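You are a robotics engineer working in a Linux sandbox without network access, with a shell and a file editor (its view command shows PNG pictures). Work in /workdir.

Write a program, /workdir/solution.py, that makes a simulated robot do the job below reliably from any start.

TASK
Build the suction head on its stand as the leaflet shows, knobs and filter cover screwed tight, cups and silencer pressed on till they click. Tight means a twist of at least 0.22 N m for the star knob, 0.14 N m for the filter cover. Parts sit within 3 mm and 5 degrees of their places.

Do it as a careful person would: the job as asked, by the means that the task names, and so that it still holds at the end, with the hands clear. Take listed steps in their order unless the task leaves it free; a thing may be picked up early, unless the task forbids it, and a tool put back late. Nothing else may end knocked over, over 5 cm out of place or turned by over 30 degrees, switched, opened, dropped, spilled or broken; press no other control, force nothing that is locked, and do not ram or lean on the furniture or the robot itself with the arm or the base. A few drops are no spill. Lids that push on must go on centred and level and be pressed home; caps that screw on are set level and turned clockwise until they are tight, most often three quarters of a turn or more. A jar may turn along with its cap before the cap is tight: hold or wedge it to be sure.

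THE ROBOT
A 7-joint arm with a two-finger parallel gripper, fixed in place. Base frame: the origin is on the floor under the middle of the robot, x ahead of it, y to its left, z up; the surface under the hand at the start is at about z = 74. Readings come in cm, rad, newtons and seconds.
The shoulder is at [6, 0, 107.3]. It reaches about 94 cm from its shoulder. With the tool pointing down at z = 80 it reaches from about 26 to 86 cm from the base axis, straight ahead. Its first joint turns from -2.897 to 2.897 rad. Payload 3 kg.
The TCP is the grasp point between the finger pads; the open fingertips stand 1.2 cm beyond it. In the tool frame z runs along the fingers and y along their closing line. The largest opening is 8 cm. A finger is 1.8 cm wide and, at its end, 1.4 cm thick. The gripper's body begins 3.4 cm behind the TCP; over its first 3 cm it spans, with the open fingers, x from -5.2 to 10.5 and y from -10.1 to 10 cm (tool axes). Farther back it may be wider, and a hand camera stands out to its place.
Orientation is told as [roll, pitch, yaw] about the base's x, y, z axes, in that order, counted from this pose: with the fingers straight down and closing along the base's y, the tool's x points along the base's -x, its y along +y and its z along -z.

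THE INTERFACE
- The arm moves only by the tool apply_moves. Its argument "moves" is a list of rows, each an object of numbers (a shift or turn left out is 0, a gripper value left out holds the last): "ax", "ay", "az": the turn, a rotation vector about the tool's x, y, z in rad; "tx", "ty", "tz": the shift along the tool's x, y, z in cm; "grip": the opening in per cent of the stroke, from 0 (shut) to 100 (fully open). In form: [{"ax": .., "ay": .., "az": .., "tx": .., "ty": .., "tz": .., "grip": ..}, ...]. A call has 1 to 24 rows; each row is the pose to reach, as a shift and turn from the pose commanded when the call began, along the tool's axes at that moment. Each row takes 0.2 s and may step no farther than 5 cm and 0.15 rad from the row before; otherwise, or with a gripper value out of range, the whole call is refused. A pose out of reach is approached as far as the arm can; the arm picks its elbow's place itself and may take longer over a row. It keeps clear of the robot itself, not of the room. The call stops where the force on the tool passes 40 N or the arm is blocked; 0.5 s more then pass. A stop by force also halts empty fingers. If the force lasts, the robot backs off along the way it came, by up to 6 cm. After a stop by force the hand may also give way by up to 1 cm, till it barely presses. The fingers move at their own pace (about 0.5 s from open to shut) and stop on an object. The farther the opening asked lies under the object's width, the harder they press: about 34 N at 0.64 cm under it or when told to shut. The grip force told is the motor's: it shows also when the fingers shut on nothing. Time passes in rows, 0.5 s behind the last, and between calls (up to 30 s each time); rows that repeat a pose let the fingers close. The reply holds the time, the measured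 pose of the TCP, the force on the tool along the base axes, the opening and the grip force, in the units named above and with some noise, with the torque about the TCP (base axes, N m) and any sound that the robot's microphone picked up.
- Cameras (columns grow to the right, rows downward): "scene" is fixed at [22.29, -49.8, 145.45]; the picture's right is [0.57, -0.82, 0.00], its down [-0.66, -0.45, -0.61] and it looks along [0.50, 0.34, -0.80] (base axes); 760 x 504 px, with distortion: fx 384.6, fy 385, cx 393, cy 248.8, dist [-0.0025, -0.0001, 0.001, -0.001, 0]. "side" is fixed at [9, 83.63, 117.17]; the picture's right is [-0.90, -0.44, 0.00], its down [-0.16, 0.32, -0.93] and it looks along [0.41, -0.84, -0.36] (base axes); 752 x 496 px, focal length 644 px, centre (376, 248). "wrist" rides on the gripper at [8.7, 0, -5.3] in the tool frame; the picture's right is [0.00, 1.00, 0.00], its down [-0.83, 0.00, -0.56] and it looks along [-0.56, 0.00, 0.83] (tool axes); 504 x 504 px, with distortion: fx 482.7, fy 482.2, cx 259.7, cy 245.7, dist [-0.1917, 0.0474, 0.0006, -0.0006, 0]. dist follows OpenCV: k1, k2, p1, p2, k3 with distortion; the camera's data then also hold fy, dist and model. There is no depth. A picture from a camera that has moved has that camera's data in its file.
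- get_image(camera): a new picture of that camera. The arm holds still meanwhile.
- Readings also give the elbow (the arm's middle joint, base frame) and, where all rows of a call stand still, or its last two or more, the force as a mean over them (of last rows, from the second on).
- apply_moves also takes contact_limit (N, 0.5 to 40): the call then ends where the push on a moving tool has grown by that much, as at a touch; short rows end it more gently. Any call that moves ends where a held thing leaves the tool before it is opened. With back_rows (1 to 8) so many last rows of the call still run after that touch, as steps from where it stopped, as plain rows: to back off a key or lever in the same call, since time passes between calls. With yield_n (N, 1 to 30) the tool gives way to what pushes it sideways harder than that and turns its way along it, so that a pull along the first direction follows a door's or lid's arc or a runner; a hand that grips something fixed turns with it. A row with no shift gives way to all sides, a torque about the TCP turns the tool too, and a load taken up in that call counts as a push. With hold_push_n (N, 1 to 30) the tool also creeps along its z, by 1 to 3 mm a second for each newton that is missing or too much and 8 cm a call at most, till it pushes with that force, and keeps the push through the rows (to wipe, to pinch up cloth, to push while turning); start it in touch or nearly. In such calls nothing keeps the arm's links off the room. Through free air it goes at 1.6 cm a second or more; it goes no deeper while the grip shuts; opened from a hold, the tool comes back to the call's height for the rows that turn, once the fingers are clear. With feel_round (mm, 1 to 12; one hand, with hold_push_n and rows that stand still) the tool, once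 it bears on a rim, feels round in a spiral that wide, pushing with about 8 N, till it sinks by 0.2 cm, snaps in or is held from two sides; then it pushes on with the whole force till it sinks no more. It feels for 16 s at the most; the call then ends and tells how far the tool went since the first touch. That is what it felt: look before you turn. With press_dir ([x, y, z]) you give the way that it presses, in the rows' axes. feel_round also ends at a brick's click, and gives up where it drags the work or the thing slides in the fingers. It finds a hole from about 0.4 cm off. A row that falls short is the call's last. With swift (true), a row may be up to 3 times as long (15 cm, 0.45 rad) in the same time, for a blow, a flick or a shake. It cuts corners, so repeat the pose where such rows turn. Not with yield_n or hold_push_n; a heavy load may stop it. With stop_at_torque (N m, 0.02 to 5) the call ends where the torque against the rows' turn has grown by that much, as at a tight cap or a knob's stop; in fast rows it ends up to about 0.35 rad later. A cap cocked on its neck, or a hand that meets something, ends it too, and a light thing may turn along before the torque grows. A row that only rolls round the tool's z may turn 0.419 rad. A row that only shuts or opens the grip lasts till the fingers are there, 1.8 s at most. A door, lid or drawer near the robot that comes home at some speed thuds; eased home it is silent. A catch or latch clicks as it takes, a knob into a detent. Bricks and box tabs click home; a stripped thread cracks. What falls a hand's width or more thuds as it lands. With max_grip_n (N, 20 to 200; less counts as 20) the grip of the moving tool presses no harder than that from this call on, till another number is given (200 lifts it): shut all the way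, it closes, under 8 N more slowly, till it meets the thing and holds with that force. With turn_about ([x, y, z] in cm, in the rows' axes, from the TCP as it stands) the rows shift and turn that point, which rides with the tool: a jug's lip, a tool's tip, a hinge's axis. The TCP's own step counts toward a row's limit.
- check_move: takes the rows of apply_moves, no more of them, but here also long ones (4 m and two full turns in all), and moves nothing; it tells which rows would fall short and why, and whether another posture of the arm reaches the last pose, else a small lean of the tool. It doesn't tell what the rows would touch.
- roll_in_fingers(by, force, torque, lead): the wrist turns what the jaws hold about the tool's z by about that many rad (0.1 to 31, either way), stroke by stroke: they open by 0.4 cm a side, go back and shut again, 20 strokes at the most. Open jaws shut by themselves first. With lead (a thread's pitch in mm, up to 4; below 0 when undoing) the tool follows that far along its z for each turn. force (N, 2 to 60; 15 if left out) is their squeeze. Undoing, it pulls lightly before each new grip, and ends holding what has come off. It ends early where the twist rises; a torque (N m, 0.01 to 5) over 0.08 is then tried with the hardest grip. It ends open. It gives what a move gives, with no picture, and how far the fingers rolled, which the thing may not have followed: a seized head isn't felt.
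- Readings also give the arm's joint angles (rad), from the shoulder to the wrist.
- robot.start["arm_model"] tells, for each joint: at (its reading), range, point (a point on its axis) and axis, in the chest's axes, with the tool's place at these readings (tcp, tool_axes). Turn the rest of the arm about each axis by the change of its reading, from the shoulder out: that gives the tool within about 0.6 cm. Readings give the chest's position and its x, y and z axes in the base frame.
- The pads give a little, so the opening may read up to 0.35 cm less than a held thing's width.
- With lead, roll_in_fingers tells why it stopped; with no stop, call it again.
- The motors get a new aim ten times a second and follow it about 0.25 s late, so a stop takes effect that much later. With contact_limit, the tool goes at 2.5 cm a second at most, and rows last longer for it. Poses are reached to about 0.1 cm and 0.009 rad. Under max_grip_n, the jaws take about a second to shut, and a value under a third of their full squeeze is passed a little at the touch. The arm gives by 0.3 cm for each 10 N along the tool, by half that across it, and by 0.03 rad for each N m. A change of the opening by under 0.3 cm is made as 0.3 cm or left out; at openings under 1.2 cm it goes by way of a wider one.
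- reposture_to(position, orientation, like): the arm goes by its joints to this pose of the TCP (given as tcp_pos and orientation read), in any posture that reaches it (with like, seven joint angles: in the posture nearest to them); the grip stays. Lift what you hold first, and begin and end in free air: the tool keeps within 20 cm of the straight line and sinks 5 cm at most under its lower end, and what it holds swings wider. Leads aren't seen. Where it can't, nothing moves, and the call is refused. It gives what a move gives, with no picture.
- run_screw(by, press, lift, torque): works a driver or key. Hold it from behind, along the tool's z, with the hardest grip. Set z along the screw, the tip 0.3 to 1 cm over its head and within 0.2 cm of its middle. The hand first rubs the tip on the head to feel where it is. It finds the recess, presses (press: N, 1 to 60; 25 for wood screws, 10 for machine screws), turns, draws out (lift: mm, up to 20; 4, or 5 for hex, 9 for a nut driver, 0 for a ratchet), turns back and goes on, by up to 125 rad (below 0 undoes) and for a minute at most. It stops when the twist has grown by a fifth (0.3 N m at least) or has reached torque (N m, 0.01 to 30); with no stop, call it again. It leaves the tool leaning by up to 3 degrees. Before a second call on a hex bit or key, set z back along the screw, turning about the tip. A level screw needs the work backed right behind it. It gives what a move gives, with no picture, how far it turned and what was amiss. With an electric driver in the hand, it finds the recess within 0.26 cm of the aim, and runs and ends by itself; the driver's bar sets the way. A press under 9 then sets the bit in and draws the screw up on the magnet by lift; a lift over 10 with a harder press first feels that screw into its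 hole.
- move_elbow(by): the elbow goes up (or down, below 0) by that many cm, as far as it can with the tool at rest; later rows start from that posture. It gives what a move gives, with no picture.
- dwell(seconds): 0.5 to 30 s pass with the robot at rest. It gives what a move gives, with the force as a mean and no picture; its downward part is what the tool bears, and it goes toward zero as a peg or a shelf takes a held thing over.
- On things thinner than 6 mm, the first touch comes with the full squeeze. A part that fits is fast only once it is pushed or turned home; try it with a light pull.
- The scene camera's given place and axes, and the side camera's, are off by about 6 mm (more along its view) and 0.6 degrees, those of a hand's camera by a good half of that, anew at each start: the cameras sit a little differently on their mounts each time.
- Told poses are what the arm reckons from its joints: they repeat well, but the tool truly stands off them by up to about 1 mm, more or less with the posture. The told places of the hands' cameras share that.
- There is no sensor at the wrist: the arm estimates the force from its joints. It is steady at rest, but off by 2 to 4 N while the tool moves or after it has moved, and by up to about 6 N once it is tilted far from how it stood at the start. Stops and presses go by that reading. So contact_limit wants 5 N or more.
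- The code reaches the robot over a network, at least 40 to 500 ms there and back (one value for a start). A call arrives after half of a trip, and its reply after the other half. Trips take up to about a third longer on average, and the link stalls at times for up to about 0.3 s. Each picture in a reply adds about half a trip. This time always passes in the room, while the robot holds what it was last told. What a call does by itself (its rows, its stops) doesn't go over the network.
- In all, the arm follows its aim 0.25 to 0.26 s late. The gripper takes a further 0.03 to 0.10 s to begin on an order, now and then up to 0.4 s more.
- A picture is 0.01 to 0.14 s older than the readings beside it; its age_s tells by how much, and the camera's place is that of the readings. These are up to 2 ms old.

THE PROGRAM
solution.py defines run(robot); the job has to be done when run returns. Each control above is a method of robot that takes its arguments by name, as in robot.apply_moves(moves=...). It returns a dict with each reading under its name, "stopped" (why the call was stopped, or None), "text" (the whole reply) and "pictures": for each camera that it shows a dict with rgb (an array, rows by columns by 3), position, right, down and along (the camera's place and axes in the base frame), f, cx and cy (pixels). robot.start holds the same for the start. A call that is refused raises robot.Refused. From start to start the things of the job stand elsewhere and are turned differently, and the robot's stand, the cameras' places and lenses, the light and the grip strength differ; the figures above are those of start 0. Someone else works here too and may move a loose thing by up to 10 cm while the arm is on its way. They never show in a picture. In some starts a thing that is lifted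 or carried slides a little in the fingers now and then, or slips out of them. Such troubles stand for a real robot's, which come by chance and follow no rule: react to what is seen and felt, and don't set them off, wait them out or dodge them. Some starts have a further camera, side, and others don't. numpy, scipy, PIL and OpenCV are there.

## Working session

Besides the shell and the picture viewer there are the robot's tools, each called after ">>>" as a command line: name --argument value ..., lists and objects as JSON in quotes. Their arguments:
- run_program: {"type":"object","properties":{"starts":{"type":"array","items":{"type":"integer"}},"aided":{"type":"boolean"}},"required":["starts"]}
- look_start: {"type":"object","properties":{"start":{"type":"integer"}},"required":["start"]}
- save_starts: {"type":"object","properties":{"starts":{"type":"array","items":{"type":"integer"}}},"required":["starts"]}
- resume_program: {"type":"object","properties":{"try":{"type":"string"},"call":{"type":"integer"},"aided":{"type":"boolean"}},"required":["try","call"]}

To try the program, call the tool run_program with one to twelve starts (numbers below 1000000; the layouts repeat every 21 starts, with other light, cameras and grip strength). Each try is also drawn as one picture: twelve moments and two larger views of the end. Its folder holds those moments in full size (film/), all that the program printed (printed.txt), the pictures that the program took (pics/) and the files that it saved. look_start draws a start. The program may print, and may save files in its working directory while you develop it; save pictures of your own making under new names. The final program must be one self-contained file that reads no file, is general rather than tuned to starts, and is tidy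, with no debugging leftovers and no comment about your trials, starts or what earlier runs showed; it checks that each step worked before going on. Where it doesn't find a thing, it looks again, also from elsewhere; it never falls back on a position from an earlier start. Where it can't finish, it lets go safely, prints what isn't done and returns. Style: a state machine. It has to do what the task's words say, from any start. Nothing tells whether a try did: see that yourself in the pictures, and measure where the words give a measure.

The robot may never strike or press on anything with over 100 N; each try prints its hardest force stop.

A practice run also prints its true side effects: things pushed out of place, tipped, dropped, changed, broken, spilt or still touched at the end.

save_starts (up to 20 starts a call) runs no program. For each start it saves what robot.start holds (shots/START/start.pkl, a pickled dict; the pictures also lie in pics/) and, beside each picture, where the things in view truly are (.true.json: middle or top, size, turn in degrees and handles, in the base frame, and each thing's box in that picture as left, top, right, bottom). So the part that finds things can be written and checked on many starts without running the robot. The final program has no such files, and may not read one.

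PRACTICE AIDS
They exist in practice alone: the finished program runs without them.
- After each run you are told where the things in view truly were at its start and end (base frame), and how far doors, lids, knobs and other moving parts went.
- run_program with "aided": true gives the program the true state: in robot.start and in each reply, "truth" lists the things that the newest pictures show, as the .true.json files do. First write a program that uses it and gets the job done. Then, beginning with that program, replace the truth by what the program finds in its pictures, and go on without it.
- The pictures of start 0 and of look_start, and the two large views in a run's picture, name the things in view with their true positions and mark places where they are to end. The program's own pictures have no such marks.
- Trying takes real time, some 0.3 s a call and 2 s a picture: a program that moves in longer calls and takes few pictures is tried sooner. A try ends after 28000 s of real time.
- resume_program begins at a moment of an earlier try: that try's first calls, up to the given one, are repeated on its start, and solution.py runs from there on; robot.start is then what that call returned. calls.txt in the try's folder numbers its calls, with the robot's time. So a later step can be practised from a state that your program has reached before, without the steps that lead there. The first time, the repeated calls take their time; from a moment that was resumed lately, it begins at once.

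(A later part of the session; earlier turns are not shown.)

```bash
cd /workdir && cat src/d_vision2.py
```

```text
# ---------------------------------------------------------------- recognising parts

def flat(offsets):
    return np.pad(offsets, ((0, 0), (0, 1)))


def evidence(part, views, shifts=np.zeros((1, 3)), blockers=()):
    """For the part at each of shifts: how well its edges show, and how much of its tint lies inside and outside it."""
    total, weights = np.zeros((3, len(shifts))), 0.0
    for view in views:
        points, tangents = part.edges(view.pose.p)
        few = slice(None, None, len(points) // 100 + 1)
        points, tangents, (inner, outer) = points[few], tangents[few], part.probes(view.pose.p)
        seen = view.shows(np.vstack([points, inner, outer]), blockers)
        on_edge, inside, outside = np.split(seen, [len(points), len(points) + len(inner)])
        if on_edge.mean() > 0.15 and inside.any() and outside.any():
            slide = (view.pixels(part.middle + shifts) - view.pixels(part.middle))[:, None]
            uv, normals = view.outline(points[on_edge], tangents[on_edge])
            tint, weight = view.photo.tint(part.kind.tint), on_edge.mean() ** 2
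            total += weight * np.array([view.agreement(uv + slide, normals).mean(1),
                                        sample(tint, view.pixels(inner[inside]) + slide).mean(1),
                                        sample(tint, view.pixels(outer[outside]) + slide).mean(1)])
            weights += weight
    return total / (weights + 0.05 * len(views) + 0.01)


def likeness(part, views, shifts=np.zeros((1, 3)), blockers=()):
    """How much the views look like the part at each of shifts, from 0 to 1."""
    edges, inside, outside = evidence(part, views, shifts, blockers)
    weight = 0.6 if part.kind.tint in COLOURS and part.kind is not COVER else 0.3
    return np.maximum(edges, 0) ** (1 - weight) * np.maximum(inside - 0.6 * outside, 0) ** weight


def slid(part, views, shifts, blockers=()):
    """The part at the best of shifts: (likeness, part)."""
    scores = likeness(part, views, shifts, blockers)
    return scores.max(), part.shifted(shifts[scores.argmax()])


def polished(part, views, blockers=(), propped=False):
    """A loose part fitted to the views, at its present tilt and height unless it is propped up: (likeness, part)."""
    spread = [0.3, 0.3, 0.15, 0.15, 0.15] if propped else [0.3, 0.3, 0.01, 1e-4, 1e-4]
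    fitted = fit(part, views, spread + [1e-4 if part.standing and part.shape.round else 0.15], (4, 3, 3, 2), blockers)
    score, rough = (likeness(option, views, blockers=blockers)[0] for option in (fitted, part))
    return (score, fitted) if score > rough - 0.06 else (rough, part)


def relocated(part, views, reach, blockers=()):
    """A loose part found again within reach of where it was: (likeness, part)."""
    _, part = slid(part, views, flat(lattice(reach, 0.1)), blockers)
    return polished(part, views, blockers, propped=min(abs(np.degrees(part.tilt) - tilt) for tilt in part.kind.tilts) > 8)


def right_way_round(part, views):
    """The part, or the same turned end for end if its two ends have like outlines and the views show that."""
    return max(part, part.flipped(), key=lambda end: outline_score(end, views)) if part.kind is SILENCER else part


def pinch(held):
    """The point of a held part that lies between the pads."""
    return min((held.pose([post, 0.0, held.kind.hold]) for post in held.kind.posts), key=np.linalg.norm)


def in_hand(held, tool, view):
    """A held part, given in the tool frame, after any slide or swivel that the view shows: (likeness, part).

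    Its rounded corners make it look a little higher than it is, so only a clear difference counts."""
    expected, long = held.placed(tool), held.kind is ARM
    frame = Pose(turn_z(yaw_and_lean(tool.R)[0]), tool(pinch(held)))
    rises, best = np.arange(-1.6, 0.3, 0.05), (-np.inf, None)
    for pitch, yaw in itertools.product(np.arange(-12, 13) * 0.03, np.arange(-5, 6) * 0.035) if long else [(0.0, 0.0)]:
        option = expected.at(expected.pose.turned_about(frame.p, turn(pitch * frame.R[:, 1]) @ turn(yaw * expected.pose.axis)))
        edges, inside, outside = evidence(option, [view], np.outer(rises, UP))
        merits = edges + 0.5 * (inside - outside) * (held.kind.tint in COLOURS) - 0.1 * np.abs(rises - 0.1) - 0.5 * abs(pitch)
        best = max(best, (merits.max(), option.shifted(rises[merits.argmax()] * UP)), key=first)
    spread = [0.08 if long else 0.01, 0.04, 0.2, 1e-4, 0.01 if long else 1e-4, 0.05 if held.kind.period else 1e-4]
    part = fit(best[1], [view], spread, (5, 5, 3, 2), frame=frame)
    score = max(likeness(part, [view])[0], evidence(part, [view])[0, 0])
    rise = (part.pose(held.pose.inv(pinch(held))) - frame.p)[2]
    return score, part.shifted(-UP * (rise if rise > -0.2 else 0.1)).placed(tool.inv)


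def resting(kind, R, spot, level):
    """A part turned by R, with its middle over spot and its lowest point at that level."""
    middle = R @ kind.shape.middle
    return Part(kind, Pose(R, [spot[0] - middle[0], spot[1] - middle[1], level - (kind.shape.corners @ R[2]).min()]))


def attitudes(kind, tilt):
    """The turns of a kind of part that rests at that tilt."""
    if tilt % 180 == 0:
        yaws = np.arange(0, kind.period + 0.01, min(0.18, 0.7 / kind.shape.radius))
    else:
        yaws = np.arange(0, np.pi if kind.two_way and tilt == 90 else 2 * np.pi, min(np.pi / 10, 0.8 / kind.shape.radius))
    return [turn_z(yaw) @ turn([np.radians(tilt), 0.0, 0.0]) for yaw in yaws]


def outline_score(thing, views):
    """How much of a thing's edges the views bear out."""
    total = 0.0
    for view in views:
        points, tangents = thing.edges(view.pose.p)
        seen = view.shows(points)
        total += (view.agreement(*view.outline(points[seen], tangents[seen])) - 0.3).sum()
    return total


def best_views(views, point, count):
    """The views that show the surroundings of a point best."""
    around = point + flat(lattice(1.6, 0.8))
    merits = np.array([view.shows(around).mean() ** 2 / np.linalg.norm(view.pose.p - point) for view in views])
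    return [views[i] for i in np.argsort(-merits)[:count] if merits[i] > 0]


def match(kind, views, spot, levels, reach=1.3):
    """The part of that kind near spot, resting at one of levels, that the views show best: (likeness, part)."""
    shifts, nudges = flat(lattice(reach, 0.22)), flat(lattice(0.25, 0.08))
    best = (-1.0, None)
    for tilt in kind.tilts + kind.propped * (len(levels) > 1):
        propped = tilt in kind.propped
        tried = [slid(resting(kind, R, spot, level), views, shifts)
                 for R in attitudes(kind, tilt) for level in (levels[:1] if propped else levels)]
        for _, part in sorted(tried, key=first, reverse=True)[:2]:
            score, part = polished(slid(part, views, nudges)[1], views, propped=propped)
            best = max(best, (score - 0.02 * bool(tilt) - 0.03 * propped, part), key=first)
        if best[0] > 0.85:
            break
    return best[0], right_way_round(best[1], views)


def overlap(a, b):
    return min(a.distance(b.middle), b.distance(a.middle), np.linalg.norm(a.middle - b.middle) - 0.9) < 0.3


# ---------------------------------------------------------------- the bench

class Plan:
    """A grid on the table's plane, in the stand's axes."""

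    CELL = 0.4

    def __init__(self, frame):
        self.frame = frame
        x, y = np.meshgrid(np.arange(-32, 50, self.CELL), np.arange(-70, 70, self.CELL), indexing="ij")
        self.points = frame(np.stack([x, y, 0 * x], -1))
        self.corner = np.array([x[0, 0], y[0, 0]])

    def index(self, points):
        """Column and row of the points' cells."""
        return ((self.frame.inv(points)[..., :2] - self.corner) / self.CELL)[..., ::-1]

    def peak(self, cells):
        return self.points.reshape(-1, 3)[cells.argmax()]

    def mean(self, views, images, height):
        """The mean of the views' images at each cell, lifted to that height; 0 where nothing is seen."""
        total, count = 0.0, 1e-6
        for view, image in zip(views, images):
            uv = view.pixels(self.points + height * UP)
            seen = sample(view.open, uv, cv2.INTER_NEAREST)
            total, count = total + seen * sample(image.astype(np.float32), uv), count + seen
        return (total / count).astype(np.float32)

    def disc(self, radius):
        size = 2 * int(radius / self.CELL + 0.5) + 1
        return cv2.getStructuringElement(cv2.MORPH_ELLIPSE, (size, size))

    def search(self, cells, yaws, pattern, allowed=1):
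        """Where a pattern, given as weights over x and y, answers best to the cells: (score, pose)."""
        offsets = np.moveaxis(np.mgrid[-62:63, -62:63], 0, -1) * self.CELL
        best = (-np.inf, None)
        for yaw in yaws:
            kernel = pattern(*np.moveaxis(offsets @ turn_z(yaw)[:2, :2], -1, 0))
            scores = cv2.filter2D(cells, -1, kernel, borderType=cv2.BORDER_CONSTANT) * allowed
            best = max(best, (scores.max(), Pose(self.frame.R @ turn_z(yaw), self.peak(scores))), key=first)
        return best


def share(mask):
    return mask / mask.sum()


def find_table(plan, views):
    """The cells of the table's top: from the stand outward, up to the first row or column that is hardly bare."""
    bare = plan.mean(views, [view.photo.bare() for view in views], 0.0)
    column, row = plan.index(plan.frame.p).astype(int)

    def span(profile, middle):
        ends = np.concatenate([[0], np.flatnonzero(profile < 0.15), [len(profile)]])
        return slice(ends[ends < middle - 30].max() + 1, ends[ends > middle + 30].min())

    rows = span(bare[:, column - 130:column + 130].mean(1), row)
    table = np.zeros(bare.shape, np.uint8)
    table[rows, span(bare[rows].mean(0), column)] = 1
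    return table


def find_leaflet(plan, views, table):
    """The leaflet, found by its foot: a long edge with plain table before it and print behind it."""
    def pattern(x, y):
        wide = np.abs(y) < LEAFLET.solids[0].half[1]
        return share(wide & (np.abs(x) < 0.3)) + share(wide & (x > 1) & (x < 12)) - 2 * share(wide & (x < -0.8) & (x > -3))

    busy = plan.mean(views, [view.photo.busy() for view in views], 0.0)
    _, foot = plan.search(busy, np.arange(-0.6, 0.6, 0.015), pattern, cv2.erode(table, plan.disc(6.0), borderValue=0))
    leaflet = fit(Thing(LEAFLET, foot @ Pose(LEAFLET_LEAN)), views, [1, 1, 0.02, 1e-4, 1e-4, 0.03], (12, 6, 3))
    return max((leaflet.shifted(aside * leaflet.pose.R[:, 1]) for aside in np.arange(-8, 8, 0.15)),
               key=lambda option: outline_score(option, views))


def find_tray(shape, plan, views, dark, allowed):
    """The tray of that shape, where the plan is darker than round about; or None."""
    def pattern(x, y):
        outside = np.maximum(np.abs(x) - shape.solids[0].half[0], np.abs(y) - shape.solids[0].half[1])
        return share((outside < 0) & (outside > -2.5)) - share((outside > 0.2) & (outside < 1.8))

    score, pose = plan.search(dark, np.arange(0, np.pi, 0.05), pattern, allowed)
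    if score < 0.2:
        return None
    near = best_views(views, pose.p, 5)
    board = fit(Thing(Shape(shape.solids[0]), pose), near, [1, 1, 0.01, 1e-4, 1e-4, 0.1], (10, 5, 3, 2))
    return max((Thing(shape, board.pose @ Pose(turn_z(yaw))) for yaw in (0.0, np.pi)), key=lambda tray: outline_score(tray, near))


def carve(plan, views, known):
    """Per cell, the height above which some view looked through to the bare table or to a known thing."""
    clear = [view.photo.bare() | cv2.dilate(view.cover(known), np.ones((11, 11))) for view in views]
    ground = plan.mean(views, clear, 0.0) > 0.55
    heights = np.full(ground.shape, TALLEST, np.float32)
    for view, image in zip(views, clear):
        seen = sample(image & view.open, view.pixels(plan.points), cv2.INTER_NEAREST) & ground
        rise, (column, row) = view.pose.p[2] - plan.frame.p[2], plan.index(view.pose.p)
        for height in np.arange(0.0, min(TALLEST, rise - 3.0), 1.0):
            s = 1 - height / rise
            shrink = np.array([[s, 0, (1 - s) * column], [0, s, (1 - s) * row]])
            free = cv2.warpAffine(seen * 255, shrink, seen.shape[::-1]) > 250
            heights[free] = np.minimum(heights[free], height)
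    return heights


class Bench:
    """What is known of the table and of everything on it."""

    def __init__(self, stand, views, seats):
        self.stand, self.seats = stand, seats
        self.level = stand.pose.p[2]
        self.plan = Plan(stand.pose)
        self.table = find_table(self.plan, views)
        self.leaflet = find_leaflet(self.plan, views, self.table)
        self.trays, self.loose, self.doubts, self.clutter = [], [], [], np.zeros((0, 3))

    @property
    def boards(self):
        return [self.stand] + self.trays

    @property
    def fitted(self):
        return [seat.part for seat in self.seats if seat.part]

    def carrier(self, seat):
        if seat.carrier is None:
            return self.stand
        return seat.carrier.part or self.seated(seat.carrier, seat.carrier.home)

    def seated(self, seat, height):
        """A seat's part with its foot at that height."""
        return Part(seat.kind, self.carrier(seat).pose @ Pose(p=[seat.x, seat.y, height]))

    def lacks(self, kind):
        """Whether there are fewer loose parts of a kind than empty seats for them."""
        return sum(part.kind is kind for part in self.loose) < sum(seat.kind is kind and not seat.part for seat in self.seats)

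    def finished_head(self):
        return [seat.part or self.seated(seat, seat.home) for seat in self.seats]

    def levels(self, spot):
        """The heights at which a part near spot may rest."""
        off = min(board.off_board(spot) for board in self.boards)
        return [self.level + rise for rise, near in ((0.0, off > -1.5), (BOARD_TOP, off < 1.7)) if near]

    def room(self, parts=None):
        """The room with these loose parts in it, or with all."""
        things = [*self.boards, self.leaflet, *self.fitted, *(self.loose if parts is None else parts)]
        cloud = np.vstack([self.clutter] + [thing.skin() for thing in things])
        on_boards = np.min([board.off_board(cloud) for board in self.boards], axis=0) < 0.01
        return Room(self.level, self.boards, cloud[~on_boards | (cloud[:, 2] > self.level + BOARD_TOP + 0.1)])

    def study(self, views):
        """Finds the trays, the parts that are still to be fitted, and whatever else stands on the table."""
        views = [view.without([self.leaflet]) for view in views]
        around = [view.without([Thing(Shape(*STAND.solids[1:]), self.stand.pose)] + self.fitted) for view in views]
        self.trays, self.loose, self.doubts = [], [], []
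        self.find_trays(around)
        self.find_parts((ARM, CUP), around, np.zeros(self.table.shape))
        _, labels, stats, _ = cv2.connectedComponentsWithStats((self.clutter_heights(views) > 0).astype(np.uint8))
        bulky = (labels > 0) & (stats[labels, 4] * Plan.CELL ** 2 > 35.0)
        self.find_parts((SILENCER, EJECTOR, COLLAR, COVER, KNOB, FILTER, SPRING), around,
                        cv2.dilate(bulky.astype(np.uint8), self.plan.disc(0.8)))
        solid = self.clutter_heights(views)[::2, ::2, None] >= np.arange(1.0, TALLEST, 0.8)
        row, column, layer = np.nonzero(solid & ~ndimage.binary_erosion(solid))
        self.clutter = self.plan.points[2 * row, 2 * column] + np.outer(1.0 + 0.8 * layer, UP)

    def find_trays(self, views):
        dark = self.plan.mean(views, [-np.log(np.clip(view.photo.hsv()[2], 0.4, 1.5)) for view in views], BOARD_TOP)
        allowed = cv2.erode(self.table, self.plan.disc(5.0))
        for shape in TRAYS:
            allowed[self.boards[-1].off_board(self.plan.points) < 4.0] = 0
            self.trays += filter(None, [find_tray(shape, self.plan, views, dark, allowed)])

    def find_parts(self, kinds, views, doubtful):
        """Adds the missing parts of these kinds to the loose ones; doubtful are the cells that bulky things take up."""
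        wanted = [seat.kind for seat in self.seats if not seat.part]
        unexplained, sure, found = [1 - view.traced(self.boards) for view in views], self.loose, []
        for kind in filter(wanted.count, kinds):
            unexplained = [mask & (1 - cv2.dilate(view.cover(sure), np.ones((7, 7)))) for view, mask in zip(views, unexplained)]
            scored = self.candidates(kind, wanted.count(kind), views, unexplained, doubtful)
            sure = [part for score, part in scored[:wanted.count(kind)] if score > 0.65]
            found += scored
        for score, part in sorted(found, key=first, reverse=True):
            if part.kind in wanted and not any(overlap(part, other) for other in self.loose):
                if score > LEAST_LIKENESS:
                    wanted.remove(part.kind)
                    self.loose.append(part)
                if score > 0.2 and (score < 0.62 or part.tilt > 0.1):
                    self.doubts.append(part.middle)

    def candidates(self, kind, count, views, unexplained, doubtful):
        """Scored parts of a kind, the best first, wherever its tint shows in the views."""
        plan, disc = self.plan, self.plan.disc(min(kind.shape.radius, 2.0) - 0.3)
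        images = [view.photo.tint(kind.tint) * mask * (1.0 if kind.tint in COLOURS else view.photo.busy()) for view, mask in zip(views, unexplained)]
        clues = plan.mean(views, images, 1.0 + 0.3 * kind.shape.middle[2]) * cv2.erode(self.table, plan.disc(0.8))
        clues = cv2.GaussianBlur(cv2.filter2D(clues * (1 - 0.85 * doubtful), -1, share(disc)), (0, 0), 1.0)
        found, good_clues = [], []
        while len(found) < count + 10 and clues.max() > (0.5 * good_clues[count - 1] if len(good_clues) >= count else 0.02):
            clue, spot, doubt = clues.max(), plan.peak(clues), doubtful.flat[clues.argmax()]
            if kind is ARM:
                labels = cv2.connectedComponents((clues > 0.7 * clue).astype(np.uint8))[1]
                patch = labels == labels.flat[clues.argmax()]
                spot = plan.points[patch].mean(0)
                clues[cv2.dilate(patch.astype(np.uint8), plan.disc(1.2)) > 0] = 0
            clues[np.linalg.norm(plan.points - spot, axis=2) < 1.8] = 0
            score, part = match(kind, best_views(views, spot + UP, 4), spot, self.levels(spot))
            found.append((score - 0.15 * doubt, part))
            if found[-1][0] > 0.55 and not any(overlap(part, other) for _, other in found[:-1]):
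                good_clues.append(clue)
                clues[part.distance(plan.points + UP) < 1.0] = 0
        return sorted(found, key=first, reverse=True)

    def clutter_heights(self, views):
        """Per cell, the height of whatever stands on the table and is not known otherwise."""
        plan = self.plan
        heights = carve(plan, views, self.boards + self.fitted + self.loose) * cv2.erode(self.table, plan.disc(2.0))
        face = self.leaflet.pose.inv(plan.points)
        heights[(np.abs(face[..., 1]) < LEAFLET.solids[0].half[1] + 0.5) & (face[..., 0] > -1.0) & (face[..., 2] < 8.5)] = 0
        for thing in [self.stand] + self.loose:
            heights[thing.distance(plan.points + UP) < 1.5] = 0
        return cv2.morphologyEx(heights, cv2.MORPH_OPEN, plan.disc(0.8))

    def parking_spots(self, part, shun=None):
        """Places on the bare table where there is room to set a part down and take it again, the best first."""
        plan, free = self.plan, cv2.erode(self.table, self.plan.disc(max(3.0, 0.5 * part.shape.radius)), borderValue=0)
        cloud = self.room([other for other in self.loose if other is not part] + self.finished_head()).cloud
        column, row = np.clip(plan.index(cloud), 0, np.array(free.shape[::-1]) - 1).astype(int).T
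        free[row, column] = 0
        for board in self.boards:
            free[board.off_board(plan.points) < 0] = 0
        space = cv2.distanceTransform(free, cv2.DIST_L2, 5) * plan.CELL
        reach = np.linalg.norm(plan.points[..., :2], axis=2)
        merit = np.minimum(space, 9.0) - 0.05 * np.linalg.norm(plan.points - part.middle, axis=2) - 0.3 * np.maximum(np.abs(reach - 55) - 10, 0)
        merit[(space < min(part.shape.radius, 3.5) + 1.5) | (reach > 76)] = -np.inf
        if shun is not None:
            merit[np.linalg.norm(plan.points - shun, axis=2) < 16.0 + part.shape.radius] = -np.inf
        spots = []
        while len(spots) < 12 and np.isfinite(merit.max()):
            spots.append(plan.peak(merit))
            merit[np.linalg.norm(plan.points - spots[-1], axis=2) < 5.0] = -np.inf
        return spots
```

```bash
cd /workdir && cat src/e_arm.py src/f_plan.py
```

```text
# ---------------------------------------------------------------- moving the arm

class Setback(Exception):
    """A step did not go as planned; the job goes on from a fresh look."""


def between(start, end, step=4.5, swing=0.14):
    """Poses on the straight way from start (left out) to end, so many cm and rad apart at most."""
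    rotvec = rotvec_of(end.R @ start.R.T)
    count = int(max(np.linalg.norm(end.p - start.p) / step, np.linalg.norm(rotvec) / swing)) + 1
    return [start.nudged(np.append(end.p - start.p, rotvec) * (i + 1) / count) for i in range(count)]


def gap(a, b):
    """How far two poses lie apart, with 0.1 rad counted as 1 cm."""
    return np.linalg.norm(a.p - b.p) + 10 * np.linalg.norm(rotvec_of(a.R @ b.R.T))


class Arm:
    """The robot's controls in terms of poses, with the latest readings."""

    ROWS = 24

    def __init__(self, robot):
        self.robot, self.heard = robot, ""
        self.take(robot.start)
        self.aim = self.pose

    def take(self, reply):
        self.pose = Pose(Rotation.from_euler("xyz", reply["orientation"]).as_matrix() @ TOOL_DOWN, reply["tcp_pos"])
        self.joints = np.array(reply["joint angles"])
        self.width = reply["width"]
        self.force, self.moment = np.array(reply["ft_force"]), np.array(reply["moment"])
        self.stopped = reply["stopped"]
        self.heard += " ".join(line for line in reply["text"].splitlines() if line.startswith("heard"))

    def rows(self, poses):
        steps = [self.aim.inv @ pose for pose in poses]
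        return [dict(zip(("tx", "ty", "tz", "ax", "ay", "az"), map(float, [*step.p, *rotvec_of(step.R)])))
                for step in steps]

    def follow(self, poses, opening=None, **options):
        """Passes through the poses; tells whether it got to the last without a stop."""
        for start in range(0, len(poses), self.ROWS):
            batch = poses[start:start + self.ROWS]
            rows = self.rows(batch)
            if opening is not None:
                rows = [dict(row, grip=float(np.clip(100 * opening / FULL_OPENING, 0, 100))) for row in rows]
            self.take(self.robot.apply_moves(moves=rows, **options))
            strayed = gap(self.pose, batch[-1]) > 1.5
            if self.stopped or strayed:
                self.aim = self.pose
                return False
            self.aim = batch[-1]
            if "hold_push_n" in options:
                self.aim = self.aim.shifted((self.pose.p - self.aim.p) * UP)
        return True

    def line(self, pose, step=4.5, opening=None, **options):
        return self.follow(between(self.aim, pose, step), opening, **options)

    def shift(self, shift, step=4.5, **options):
        return self.line(self.aim.shifted(shift), step, **options)

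    def roll(self, tool, start, end, step=0.35, **options):
        """Turns about the axis of a tool pose, from one angle to another."""
        angles = np.linspace(start, end, int(abs(end - start) / step) + 2)
        return self.follow([tool @ Pose(turn_z(angle)) for angle in angles], **options)

    def reposture(self, pose, joints):
        orientation = Rotation.from_matrix(pose.R @ TOOL_DOWN).as_euler("xyz")
        self.take(self.robot.reposture_to(position=pose.p.tolist(), orientation=orientation.tolist(), like=joints.tolist()))
        self.aim = self.pose

    def grip(self, opening):
        self.follow([self.aim], opening)

    def creep(self, goal, way, stages, point, limit):
        """Feels its way to goal, through stages that lie so many cm from it along way; tells whether it met nothing.

        At each stage it makes up for how far a point that rides with the tool has strayed from its line."""
        bias = np.zeros(3)
        for distance in stages:
            stage = goal.shifted(distance * way)
            step = 0.5 if distance > 1.5 + stages[-2] else 0.15
            if not self.line(stage.shifted(bias), step, contact_limit=limit):
                return False
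            error = stage(point) - self.pose(point)
            bias += error - way * (error @ way)
        return True
# ---------------------------------------------------------------- keeping clear

STANDOFF = 7.5
HOVER = 3.0
PICK_LEANS = (0.0, 0.15, -0.15, 0.3, -0.3, -0.42, -0.48, -0.53, 0.45, 0.6, 0.75, 0.85, 0.92)
MOST_FITTING_LEAN = 0.35
MOST_SKEW = 0.8                 # rad off square at which closing pads still swing a slender part into line
SLENDER = (SPRING, EJECTOR, FILTER, SILENCER)


@functools.lru_cache(200)
def hand_rims(opening):
    """Points along the hand's edges, in the tool frame."""
    return np.vstack([points for box in fingers(opening).solids for points in (box.corners, box.lines[0])]
                     + [points for box in HAND_BODY.solids for points in (box.corners, box.lines[0][::3])])


class Room:
    """What is in the hand's way: the table, the boards on it, and a cloud of points on everything else."""

    FAR = 3.0

    def __init__(self, level, boards=(), cloud=np.zeros((0, 3))):
        self.level, self.boards, self.cloud = level, boards, cloud

    def near(self, point, radius=32.0):
        near = np.hypot(self.cloud[:, 0] - point[0], self.cloud[:, 1] - point[1]) < radius
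        return Room(self.level, [board for board in self.boards if board.off_board(point) < radius], self.cloud[near])

    def headroom(self, points):
        """How far the lowest of points lies above the table or a board."""
        heights = points[:, 2] - self.level
        low = heights < heights.min() + BOARD_TOP
        for board in self.boards:
            over = board.off_board(points[low]) < 0.2
            if over.any():
                heights = np.append(heights, points[low][over, 2].min() - self.level - BOARD_TOP)
        return heights.min()

    def clearance(self, pose, opening, load=None):
        """The least gap in cm between the room and the hand, with its load (a part in the tool frame)."""
        opening = round(opening, 1)
        least = min(self.FAR, self.headroom(pose(hand_rims(opening))) + 0.3)
        local = pose.inv(self.cloud)
        for shape in (fingers(opening), HAND_BODY):
            least = min(least, shape.nearest(local, least))
        if load:
            lowest = self.headroom((pose @ load.pose)(load.shape.corners))
            least = min(least, 0.4 + min(lowest, load.shape.nearest(load.pose.inv(local), least)))
        return least

    def arm_clearance(self, points, axes):
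        """The same for the wrist and forearm, from the joints' points and axes."""
        elbow, wrist, last = points[3], points[5], points[6]
        balls = [wrist, last, wrist + 7.0 * axes[5], wrist - 7.0 * axes[5], *np.linspace(elbow, wrist, 5)[:-1]]
        high = self.cloud[self.cloud[:, 2] > min(ball[2] for ball in balls) - 10.0]
        return min(np.linalg.norm(high - ball, axis=1).min(initial=ball[2] - self.level) for ball in balls) - 6.5


def centred(held):
    """A part in the tool frame after the pads have closed on it."""
    contact = pinch(held)
    pose = held.pose.turned_about(contact, turn_onto(held.pose.axis, held.pose.axis * [1, 0, 1]))
    return held.at(pose.shifted([0.0, -contact[1], 0.0]))


@dataclass
class Grip:
    """A way to take a part; the hand comes and goes at slant to its own axis."""

    part: Part
    tool: Pose
    opening: float
    slant: float = 0.0

    def held(self):
        return centred(self.part.placed(self.tool.inv))

    @property
    def out(self):
        return self.tool.R @ [np.sin(self.slant), 0.0, -np.cos(self.slant)]

    @property
    def standoff(self):
        return self.tool.shifted(STANDOFF * self.out)

    @property
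    def way(self):
        poses = [self.tool.shifted(distance * self.out + 0.15 * UP) for distance in (2.0, 4.5, STANDOFF)]
        closing = [(self.tool, opening, None) for opening in (self.opening, self.part.kind.width)]
        return closing + [(pose, self.opening, self.held) for pose in poses]

    def depths(self):
        """For each mm of the part's band, how far it lies inside the rim of the pads; the deepest first."""
        held, kind = self.held, self.part.kind
        x, _, z = (pinch(held) + np.outer(np.arange(*kind.band, 0.1) + 0.05 - kind.hold, held.pose.axis)).T
        return np.sort(np.min([0.75 - np.abs(x), z + 0.7, FINGERTIP - 0.1 - z], axis=0))[::-1]

    @property
    def bite(self):
        """Above 0 if the pads bear on enough of the part."""
        return self.depths[4]

    @property
    def play(self):
        """How far the open hand stays from the part itself."""
        own = self.tool.inv(np.vstack([self.part.skin() - distance * self.out for distance in (0.0, 1.0, 2.0)]))
        return min(HAND_BODY.distance(own).min(), fingers(self.opening).distance(own).min())


def lean_on(held):
    """The tool's lean when the held part is upright."""
    return np.arctan2(held.pose.axis[0], -held.pose.axis[2])


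def loose_opening(kind):
    return kind.width + 0.8


def styled_grip(part, post, room, side, yaw, roll, lean, along, across, margin, slant):
    """A grip with the hand clear of the table: (cost, grip).

    side and yaw count from the part's axis and roll is about it; along and across shift the TCP; margin is the fingers' play."""
    kind, axis = part.kind, part.pose.axis
    yaw += side + bearing(axis)
    R = turn(roll * (heading(yaw) if part.standing else axis)) @ tool_axes(yaw, lean)
    skew, foot, opening = abs(axis @ R[:, 1]), part.pose([post, 0.0, 0.0]), round(kind.width + 2 * margin, 1)
    tool = Pose(R, foot + (kind.hold + along) * axis + across * np.cross(R[:, 1], axis))
    tool = tool.shifted(UP * max(0.0, 0.15 - room.headroom(tool(hand_rims(opening)))))
    nearest = foot + axis * (axis @ (tool.p - foot))
    grip = Grip(part, tool.shifted(R[:, 1] * (R[:, 1] @ (nearest - tool.p))), opening, slant)
    return 0.8 * abs(along) + abs(across + slant) + 2.0 * (max(0.0, 1.0 - 0.1 * (grip.depths > 0).sum()) + abs(0.7 - margin) + abs(R[2, 1]) + skew), grip


def handles(part):
    """The part with each end that may count as its top, and each place at which it can be taken."""
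    ends = [end for end in (part, part.flipped()) if end.pose.axis[2] > -0.99] if part.kind.two_way else [part]
    return list(itertools.product(ends, part.kind.posts))


def plain_grips(part, room):
    """The usual ways to close the pads on a part: (cost, grip)."""
    if part.standing:
        turns, alongs = [(side, 0.0) for side in np.arange(24) * np.pi / 12], (0.0, 0.3)
    else:
        turns, alongs = itertools.product((0.0, np.pi), (0.0, 0.25, -0.25)), (0.0, 0.3, 0.6, -0.5)
    return [styled_grip(end, post, room, side, 0.0, roll, lean, along, 0.0, margin, 0.0) for (side, roll), (end, post), lean, along, margin
            in itertools.product(turns, handles(part), PICK_LEANS, alongs, (0.7, 0.4))]


def settled(part, tilt, level):
    """A part after it has come to rest at that tilt."""
    axis = np.cos(np.radians(tilt)) * UP + np.sin(np.radians(tilt)) * heading(bearing(part.pose.axis))
    return resting(part.kind, turn_onto(part.pose.axis, axis) @ part.pose.R, part.middle, level)


def rest(held, tilt):
    """The best lean of the tool for setting the held part down at that tilt: (cost, lean), or None."""
    return resting_lean(held.kind, round(lean_on(held), 2), *held.pose.p[[0, 2]].round(2), tilt)


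@functools.lru_cache(4000)
def resting_lean(kind, upright, x, z, tilt):
    held = Part(kind, Pose(tool_axes(0.0, upright).T, [x, 0.0, z]))
    sole = kind.shape.corners[kind.shape.corners[:, 2] < 0.01, 1].max()
    steady = 0.4 * np.arctan2(sole, kind.shape.middle[2]) if tilt == 0 else 0.4
    for slack, side, way in itertools.product(np.arange(0.0, steady, 0.03), (1, -1), (1, -1)):
        lean = upright + way * np.radians(tilt) + side * slack
        if abs(lean) < 1.2 and setting_down(held, tool_axes(0.0, lean), np.zeros(3))(hand_rims(FULL_OPENING))[:, 2].min() > 0.1:
            return 1.5 * slack / steady, lean
    return None


def setting_down(held, R, spot):
    """The tool pose with axes R at which the held part touches the table at spot."""
    return resting(held.kind, R @ held.pose.R, spot, spot[2]).pose @ held.pose.inv


class Planner:
    """Finds tool poses and ways that the arm reaches and that keep clear of a room."""

    def __init__(self, arm):
        self.arm = arm
        self.kinematics = Kinematics(arm.robot.start)
        self.random = np.random.default_rng(0)
        self.whim = 0.0         # how much chance may add to an option's cost, so that a failure is not repeated

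    def postures(self, poses, seed=None):
        """Joint angles for the poses, and how much room each leaves to the joints' ends (below 0: out of reach)."""
        R, p = np.array([pose.R for pose in poses]), np.array([pose.p for pose in poses])
        q, reached = self.kinematics.solve(R, p, seed)
        ease = np.minimum(q - self.kinematics.low, self.kinematics.high - q)
        ease[:, 3] -= np.where(q[:, 3] < 1.5, 0.35, 0.0)
        hand = np.stack([p + R @ point for point in ([0, 0, 0], [11, 0, -6], [0, 10, -7], [0, -10, -7])], 1)
        off_trunk = np.linalg.norm((hand - self.kinematics.shoulder)[..., :2], axis=2).min(1) > 16.0
        return q, np.where(reached & off_trunk, ease.min(1) - 0.15, -1.0)

    def arm_clearance(self, room, q):
        _, _, points, axes = self.kinematics.forward(q[None])
        return room.arm_clearance(points[0], axes[0])

    def awkwardness(self, tool):
        """How far the camera is turned from facing away from the robot, in rad."""
        return abs(wrap(bearing(tool.R[:, 1]) - np.pi / 2 - bearing(tool.p - self.kinematics.shoulder)))

    def workable(self, room, options, slack=0.0):
        """Of options (cost, way, answer), the answers whose way is clear and in reach, the good ones first.

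        A way is a list of (tool pose, opening, load) that begins at the tightest place; slack cuts the margins."""
        options = sorted(((cost + self.whim * self.random.random(), way, answer) for cost, way, answer in options), key=first)
        for start in range(0, len(options), 60):
            batch, passed = options[start:start + 60], []
            q, ease = self.postures([way[i][0] for _, way, _ in batch for i in (0, -1)])
            for (cost, way, answer), joints, spare in zip(batch, q[::2], ease.reshape(-1, 2).min(1)):
                least = Room.FAR if spare > -0.4 * slack else 0.0
                for step in way:
                    least = min(least, room.clearance(*step)) if least > 0.3 - slack else least
                if least > 0.3 - slack:
                    passed.append((cost + 1.5 * max(0.0, 1.2 - least) + 2.0 * max(0.0, 0.3 - spare), joints, answer))
            yield from (answer for _, joints, answer in sorted(passed, key=first) if self.arm_clearance(room, joints) > 0.5)

    def fittest(self, room, maker, styles, known):
        """The best of these grip styles and the known ones, with the least flaws first: (flaws, style, grip)."""
        tried = [maker(*style) for style in styles]
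        ease = self.postures([pose for _, grip in tried for pose in (grip.tool, grip.standoff)])[1].reshape(-1, 2).min(1)
        worst, scored = known[-1][0] if known else np.inf, []
        for style, (cost, grip), spare in zip(styles, tried, ease):
            lacks = np.maximum([0.3 - 7.0 * spare, 0.5 - 10.0 * grip.bite, 2.0 - 10.0 * grip.out[2]], 0.0)
            flaws = 0.05 * cost + lacks @ lacks
            for step in grip.way:
                flaws += max(0.0, 1.0 - 2.3 * room.clearance(*step)) ** 2 if flaws < worst else 0.0
            flaws += max(0.0, 2.0 - 7.0 * grip.play) ** 2 if flaws < worst else 0.0
            scored.append((flaws, style, grip))
        return sorted(known + scored, key=first)[:40]

    def cramped_grips(self, part, room):
        """Grips on a part that is hard to get at, bred by differential evolution from each side: (cost, grip)."""
        yaw = np.pi / 4 if part.standing else MOST_SKEW * (part.kind in SLENDER)
        roll = 0.2 * (part.kind is not ARM) if part.standing else 0.35
        low, high = np.array([[-yaw, -roll, -0.75, -2.4, -0.9, 0.25, -1.2], [yaw, roll, 1.05, 1.0, 0.9, 1.5, 1.2]])
        near, broods = room.near(part.middle, 15.0), []
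        for (end, post), side in itertools.product(handles(part)[:len(part.kind.posts)], range(0, 4, 2 - part.standing)):
            maker = functools.partial(styled_grip, end, post, near, side * np.pi / 2)
            broods.append((self.fittest(room, maker, self.random.uniform(low, high, (400, 7)), []), maker))
        for keep in [8] * 12 + [2] * 12 + [1] * 50:
            broods = sorted(broods, key=lambda brood: brood[0][0][0])[:keep]
            for best, maker in broods:
                a, b, c = self.random.choice([style for _, style, _ in best], (3, 80))
                styles = np.clip(self.random.normal(a + self.random.uniform(0.4, 1.2, (80, 1)) * (b - c), 0.004 * (high - low)), low, high)
                best[:] = self.fittest(room, maker, styles, best)
        return [(10.0 * flaws, grip) for flaws, _, grip in broods[0][0]]

    def picks(self, room, part, price, cramped=False):
        """The workable grips on a part; price(held) adds to their cost, or rules them out with None."""
        options, room, slack = [], room.near(part.middle, 40.0), 0.25 * cramped
        for cost, grip in self.cramped_grips(part, room) if cramped else plain_grips(part, room.near(part.middle, 15.0)):
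            extra = price(grip.held) if grip.bite > -0.3 * slack else None
            if extra is not None:
                options.append((cost + extra + 0.15 * self.awkwardness(grip.tool), grip.way, grip))
        return (grip for grip in self.workable(room, options, slack) if grip.play > 0.15)

    def fitting(self, room, held, target, rise):
        """A tool pose that holds a part at target and can come down to it from rise, or None."""
        options = []
        for yaw in np.arange(0, 2 * np.pi, np.pi if held.kind is ARM else np.pi / 12):
            tool = target @ Pose(turn_z(yaw)) @ held.pose.inv
            way = [(tool.shifted(height * UP), loose_opening(held.kind), None) for height in (0.0, rise)]
            options.append((0.3 * self.awkwardness(tool), way, tool))
        return next(self.workable(room, options), None)

    def parkings(self, room, held, tilt, spots):
        """The tool poses that set a part down at that tilt on one of spots."""
        options, found = [], rest(held, tilt)
        for (rank, spot), yaw in itertools.product(enumerate(spots if found else ()), np.arange(12) * np.pi / 6):
            tool, opening = setting_down(held, tool_axes(yaw, found[1]), spot), loose_opening(held.kind)
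            way = [(tool, opening, None), (tool.shifted(2.0 * UP), opening, held), (tool.back(STANDOFF), opening, None)]
            askew = angle_between(held.placed(tool).pose.axis, spot * [1, 1, 0]) if tilt % 180 else 0.0
            options.append((0.3 * rank + 0.6 * self.awkwardness(tool) + 1.0 * askew, way, tool))
        return self.workable(room, options)

    def viewpoint(self, room, target, distance, yaw, lean, lowest=0.0):
        """A tool pose near that yaw and lean from which the camera looks at target, or None."""
        turns = sorted(itertools.product(np.arange(-12, 12) * np.pi / 12, np.arange(-0.3, 0.91, 0.15)),
                       key=lambda way: 0.4 * abs(way[0]) + abs(way[1] - lean))
        poses = []
        for swing, tip in turns:
            R = tool_axes(yaw + swing, tip)
            p = target - R @ (LENS + distance * SIGHT_LINE)
            poses.append(Pose(R, p - R @ SIGHT_LINE * min(0.0, p[2] - lowest) / (R @ SIGHT_LINE)[2]))
        for some in (poses[:20], poses[20:]):
            for pose, q, ease in zip(some, *self.postures(some)):
                if ease > 0.1 and min(room.clearance(pose, FULL_OPENING), self.arm_clearance(room, q)) > 2.0:
                    return pose
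        return None

    def route(self, room, goal, opening, load=None):
        """Poses that lead to goal: up, across by the joints, and down, as low as is clear; or None."""
        start = self.arm.aim
        for margin, height in itertools.product((2.5, 1.0, 0.2), room.level + np.array([0, 10, 15, 20, 25, 32, 40])):
            up, over = (pose.shifted(UP * max(0.0, height - pose.p[2])) for pose in (start, goal))
            (q_up,), (ease_up,) = self.postures([up], [self.arm.joints])
            (q_over,), (ease_over,) = self.postures([over])
            if up.p[2] > start.p[2] and ease_up < -0.5 or ease_over < -0.5:
                continue
            q = q_up + np.outer(np.linspace(0, 1, 120), q_over - q_up)
            R, p, _, _ = self.kinematics.forward(q)
            across, q_across = [up], []
            for i in range(1, len(q) - 1):
                if len(between(across[-1], Pose(R[i + 1], p[i + 1]))) > 1:
                    across.append(Pose(R[i], p[i]))
                    q_across.append(q[i])
            way = []
            for pose in [up, *across, over, goal]:
                way += between(way[-1] if way else start, pose)
            needs = [min(margin, 0.4 * min(gap(pose, start), gap(pose, goal)) - 0.3) for pose in way]
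            if (all(need < 0 or room.clearance(pose, opening, load) > need for pose, need in zip(way, needs))
                    and all(self.arm_clearance(room, q) > 0.5 for q in q_across)):
                return way
        return None


@dataclass
class Move:
    """A part to be taken with a grip and brought to a seat, or else set down at a tilt, with the tool at down."""

    part: Part
    grip: Grip
    seat: Seat = None
    tilt: float = 0.0
    down: Pose = None


def price_of_fitting(held):
    """What it costs to fit a part that is held like this, or None if that won't do."""
    lean, bar = lean_on(held), abs(bearing(held.pose.p))
    if abs(lean) <= MOST_FITTING_LEAN and (held.kind is not ARM or bar < 1.05):
        return 3.0 * abs(lean) + bar * (held.kind is ARM)
    return None


def price_of_resting(tilt, held):
    """The same for setting it down at that tilt."""
    found = rest(held, tilt)
    return found and found[0] + 0.5 * abs(lean_on(held)) * (tilt == 0)


class Strategy:
    """Chooses the next move."""

    def __init__(self, planner, bench):
        self.planner, self.bench = planner, bench

    def room_without(self, part):
        return self.bench.room([other for other in self.bench.loose if other is not part])

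    def to_seat(self, part, seat):
        """The move that brings a part straight to its seat, or None."""
        room, target = self.room_without(part), self.bench.seated(seat, seat.rest).pose
        for grip in itertools.islice(self.planner.picks(room, part, price_of_fitting), 20):
            if self.planner.fitting(room, grip.held, target, seat.entry - seat.rest + HOVER):
                return Move(part, grip, seat)
        return None

    def parking(self, room, held, tilt, spots):
        """A tool pose that sets a part down so that it can be set upright from there, or None."""
        upright = functools.partial(price_of_resting, 0)
        for tool in itertools.islice(self.planner.parkings(room, held, tilt, spots), 20):
            if tilt in (0, 180) or any(self.planner.picks(room, settled(held.placed(tool), tilt, room.level), upright)):
                return tool
        return None

    def to_table(self, part, cramped=False, shun=None):
        """The move that sets a part down in the open, as near to upright as can be, or None."""
        room, spots = self.room_without(part), self.bench.parking_spots(part, shun)
        tilts = [tilt for tilt in part.kind.tilts if tilt < np.degrees(part.tilt) + 35]
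        for tilt in tilts[-1:] if cramped else tilts:
            for grip in itertools.islice(self.planner.picks(room, part, functools.partial(price_of_resting, tilt), cramped), 3):
                down = self.parking(room, grip.held, tilt, spots)
                if down:
                    return Move(part, grip, tilt=tilt, down=down)
        return None

    def making_room(self, part, cramped):
        """The move that takes a neighbour out of the way to a part, or None."""
        others = {other: Room(0.0, (), other.skin()) for other in self.bench.loose if other is not part}
        crowds = [[other for other, room in others.items() if min(room.clearance(*step) for step in grip.way) < 0.35]
                  for grip in itertools.islice(self.planner.picks(self.bench.room([]), part, lambda held: 0.0, cramped), 30)]
        for other in dict.fromkeys(itertools.chain(*sorted(crowds, key=len))):
            move = self.to_table(other, False, part.middle) or self.to_table(other, True, part.middle)
            if move:
                return move
        return None

    def freeing(self, parts):
        """The move that does most to bring one of the parts into the open, or None."""
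        for cramped, plan, part in itertools.product((False, True), (self.to_table, self.making_room), parts):
            move = plan(part, cramped)
            if move:
                return move
        return None

    def rescue(self):
        """The move that fetches a part which the finished head would shut in, or None."""
        room = self.bench.room(self.bench.finished_head())
        return self.freeing([part for part in self.bench.loose if part.kind is not ARM
                             and self.bench.stand.off_board(part.middle) < 20.0
                             and not any(self.planner.picks(room, part, lambda held: 0.0))])

    def toward(self, seat):
        """The next move toward filling a seat, or None."""
        parts = sorted((part for part in self.bench.loose if part.kind is seat.kind),
                       key=lambda part: self.bench.stand.off_board(part.middle))
        return next(filter(None, (self.to_seat(part, seat) for part in parts)), None) or self.freeing(parts)
```

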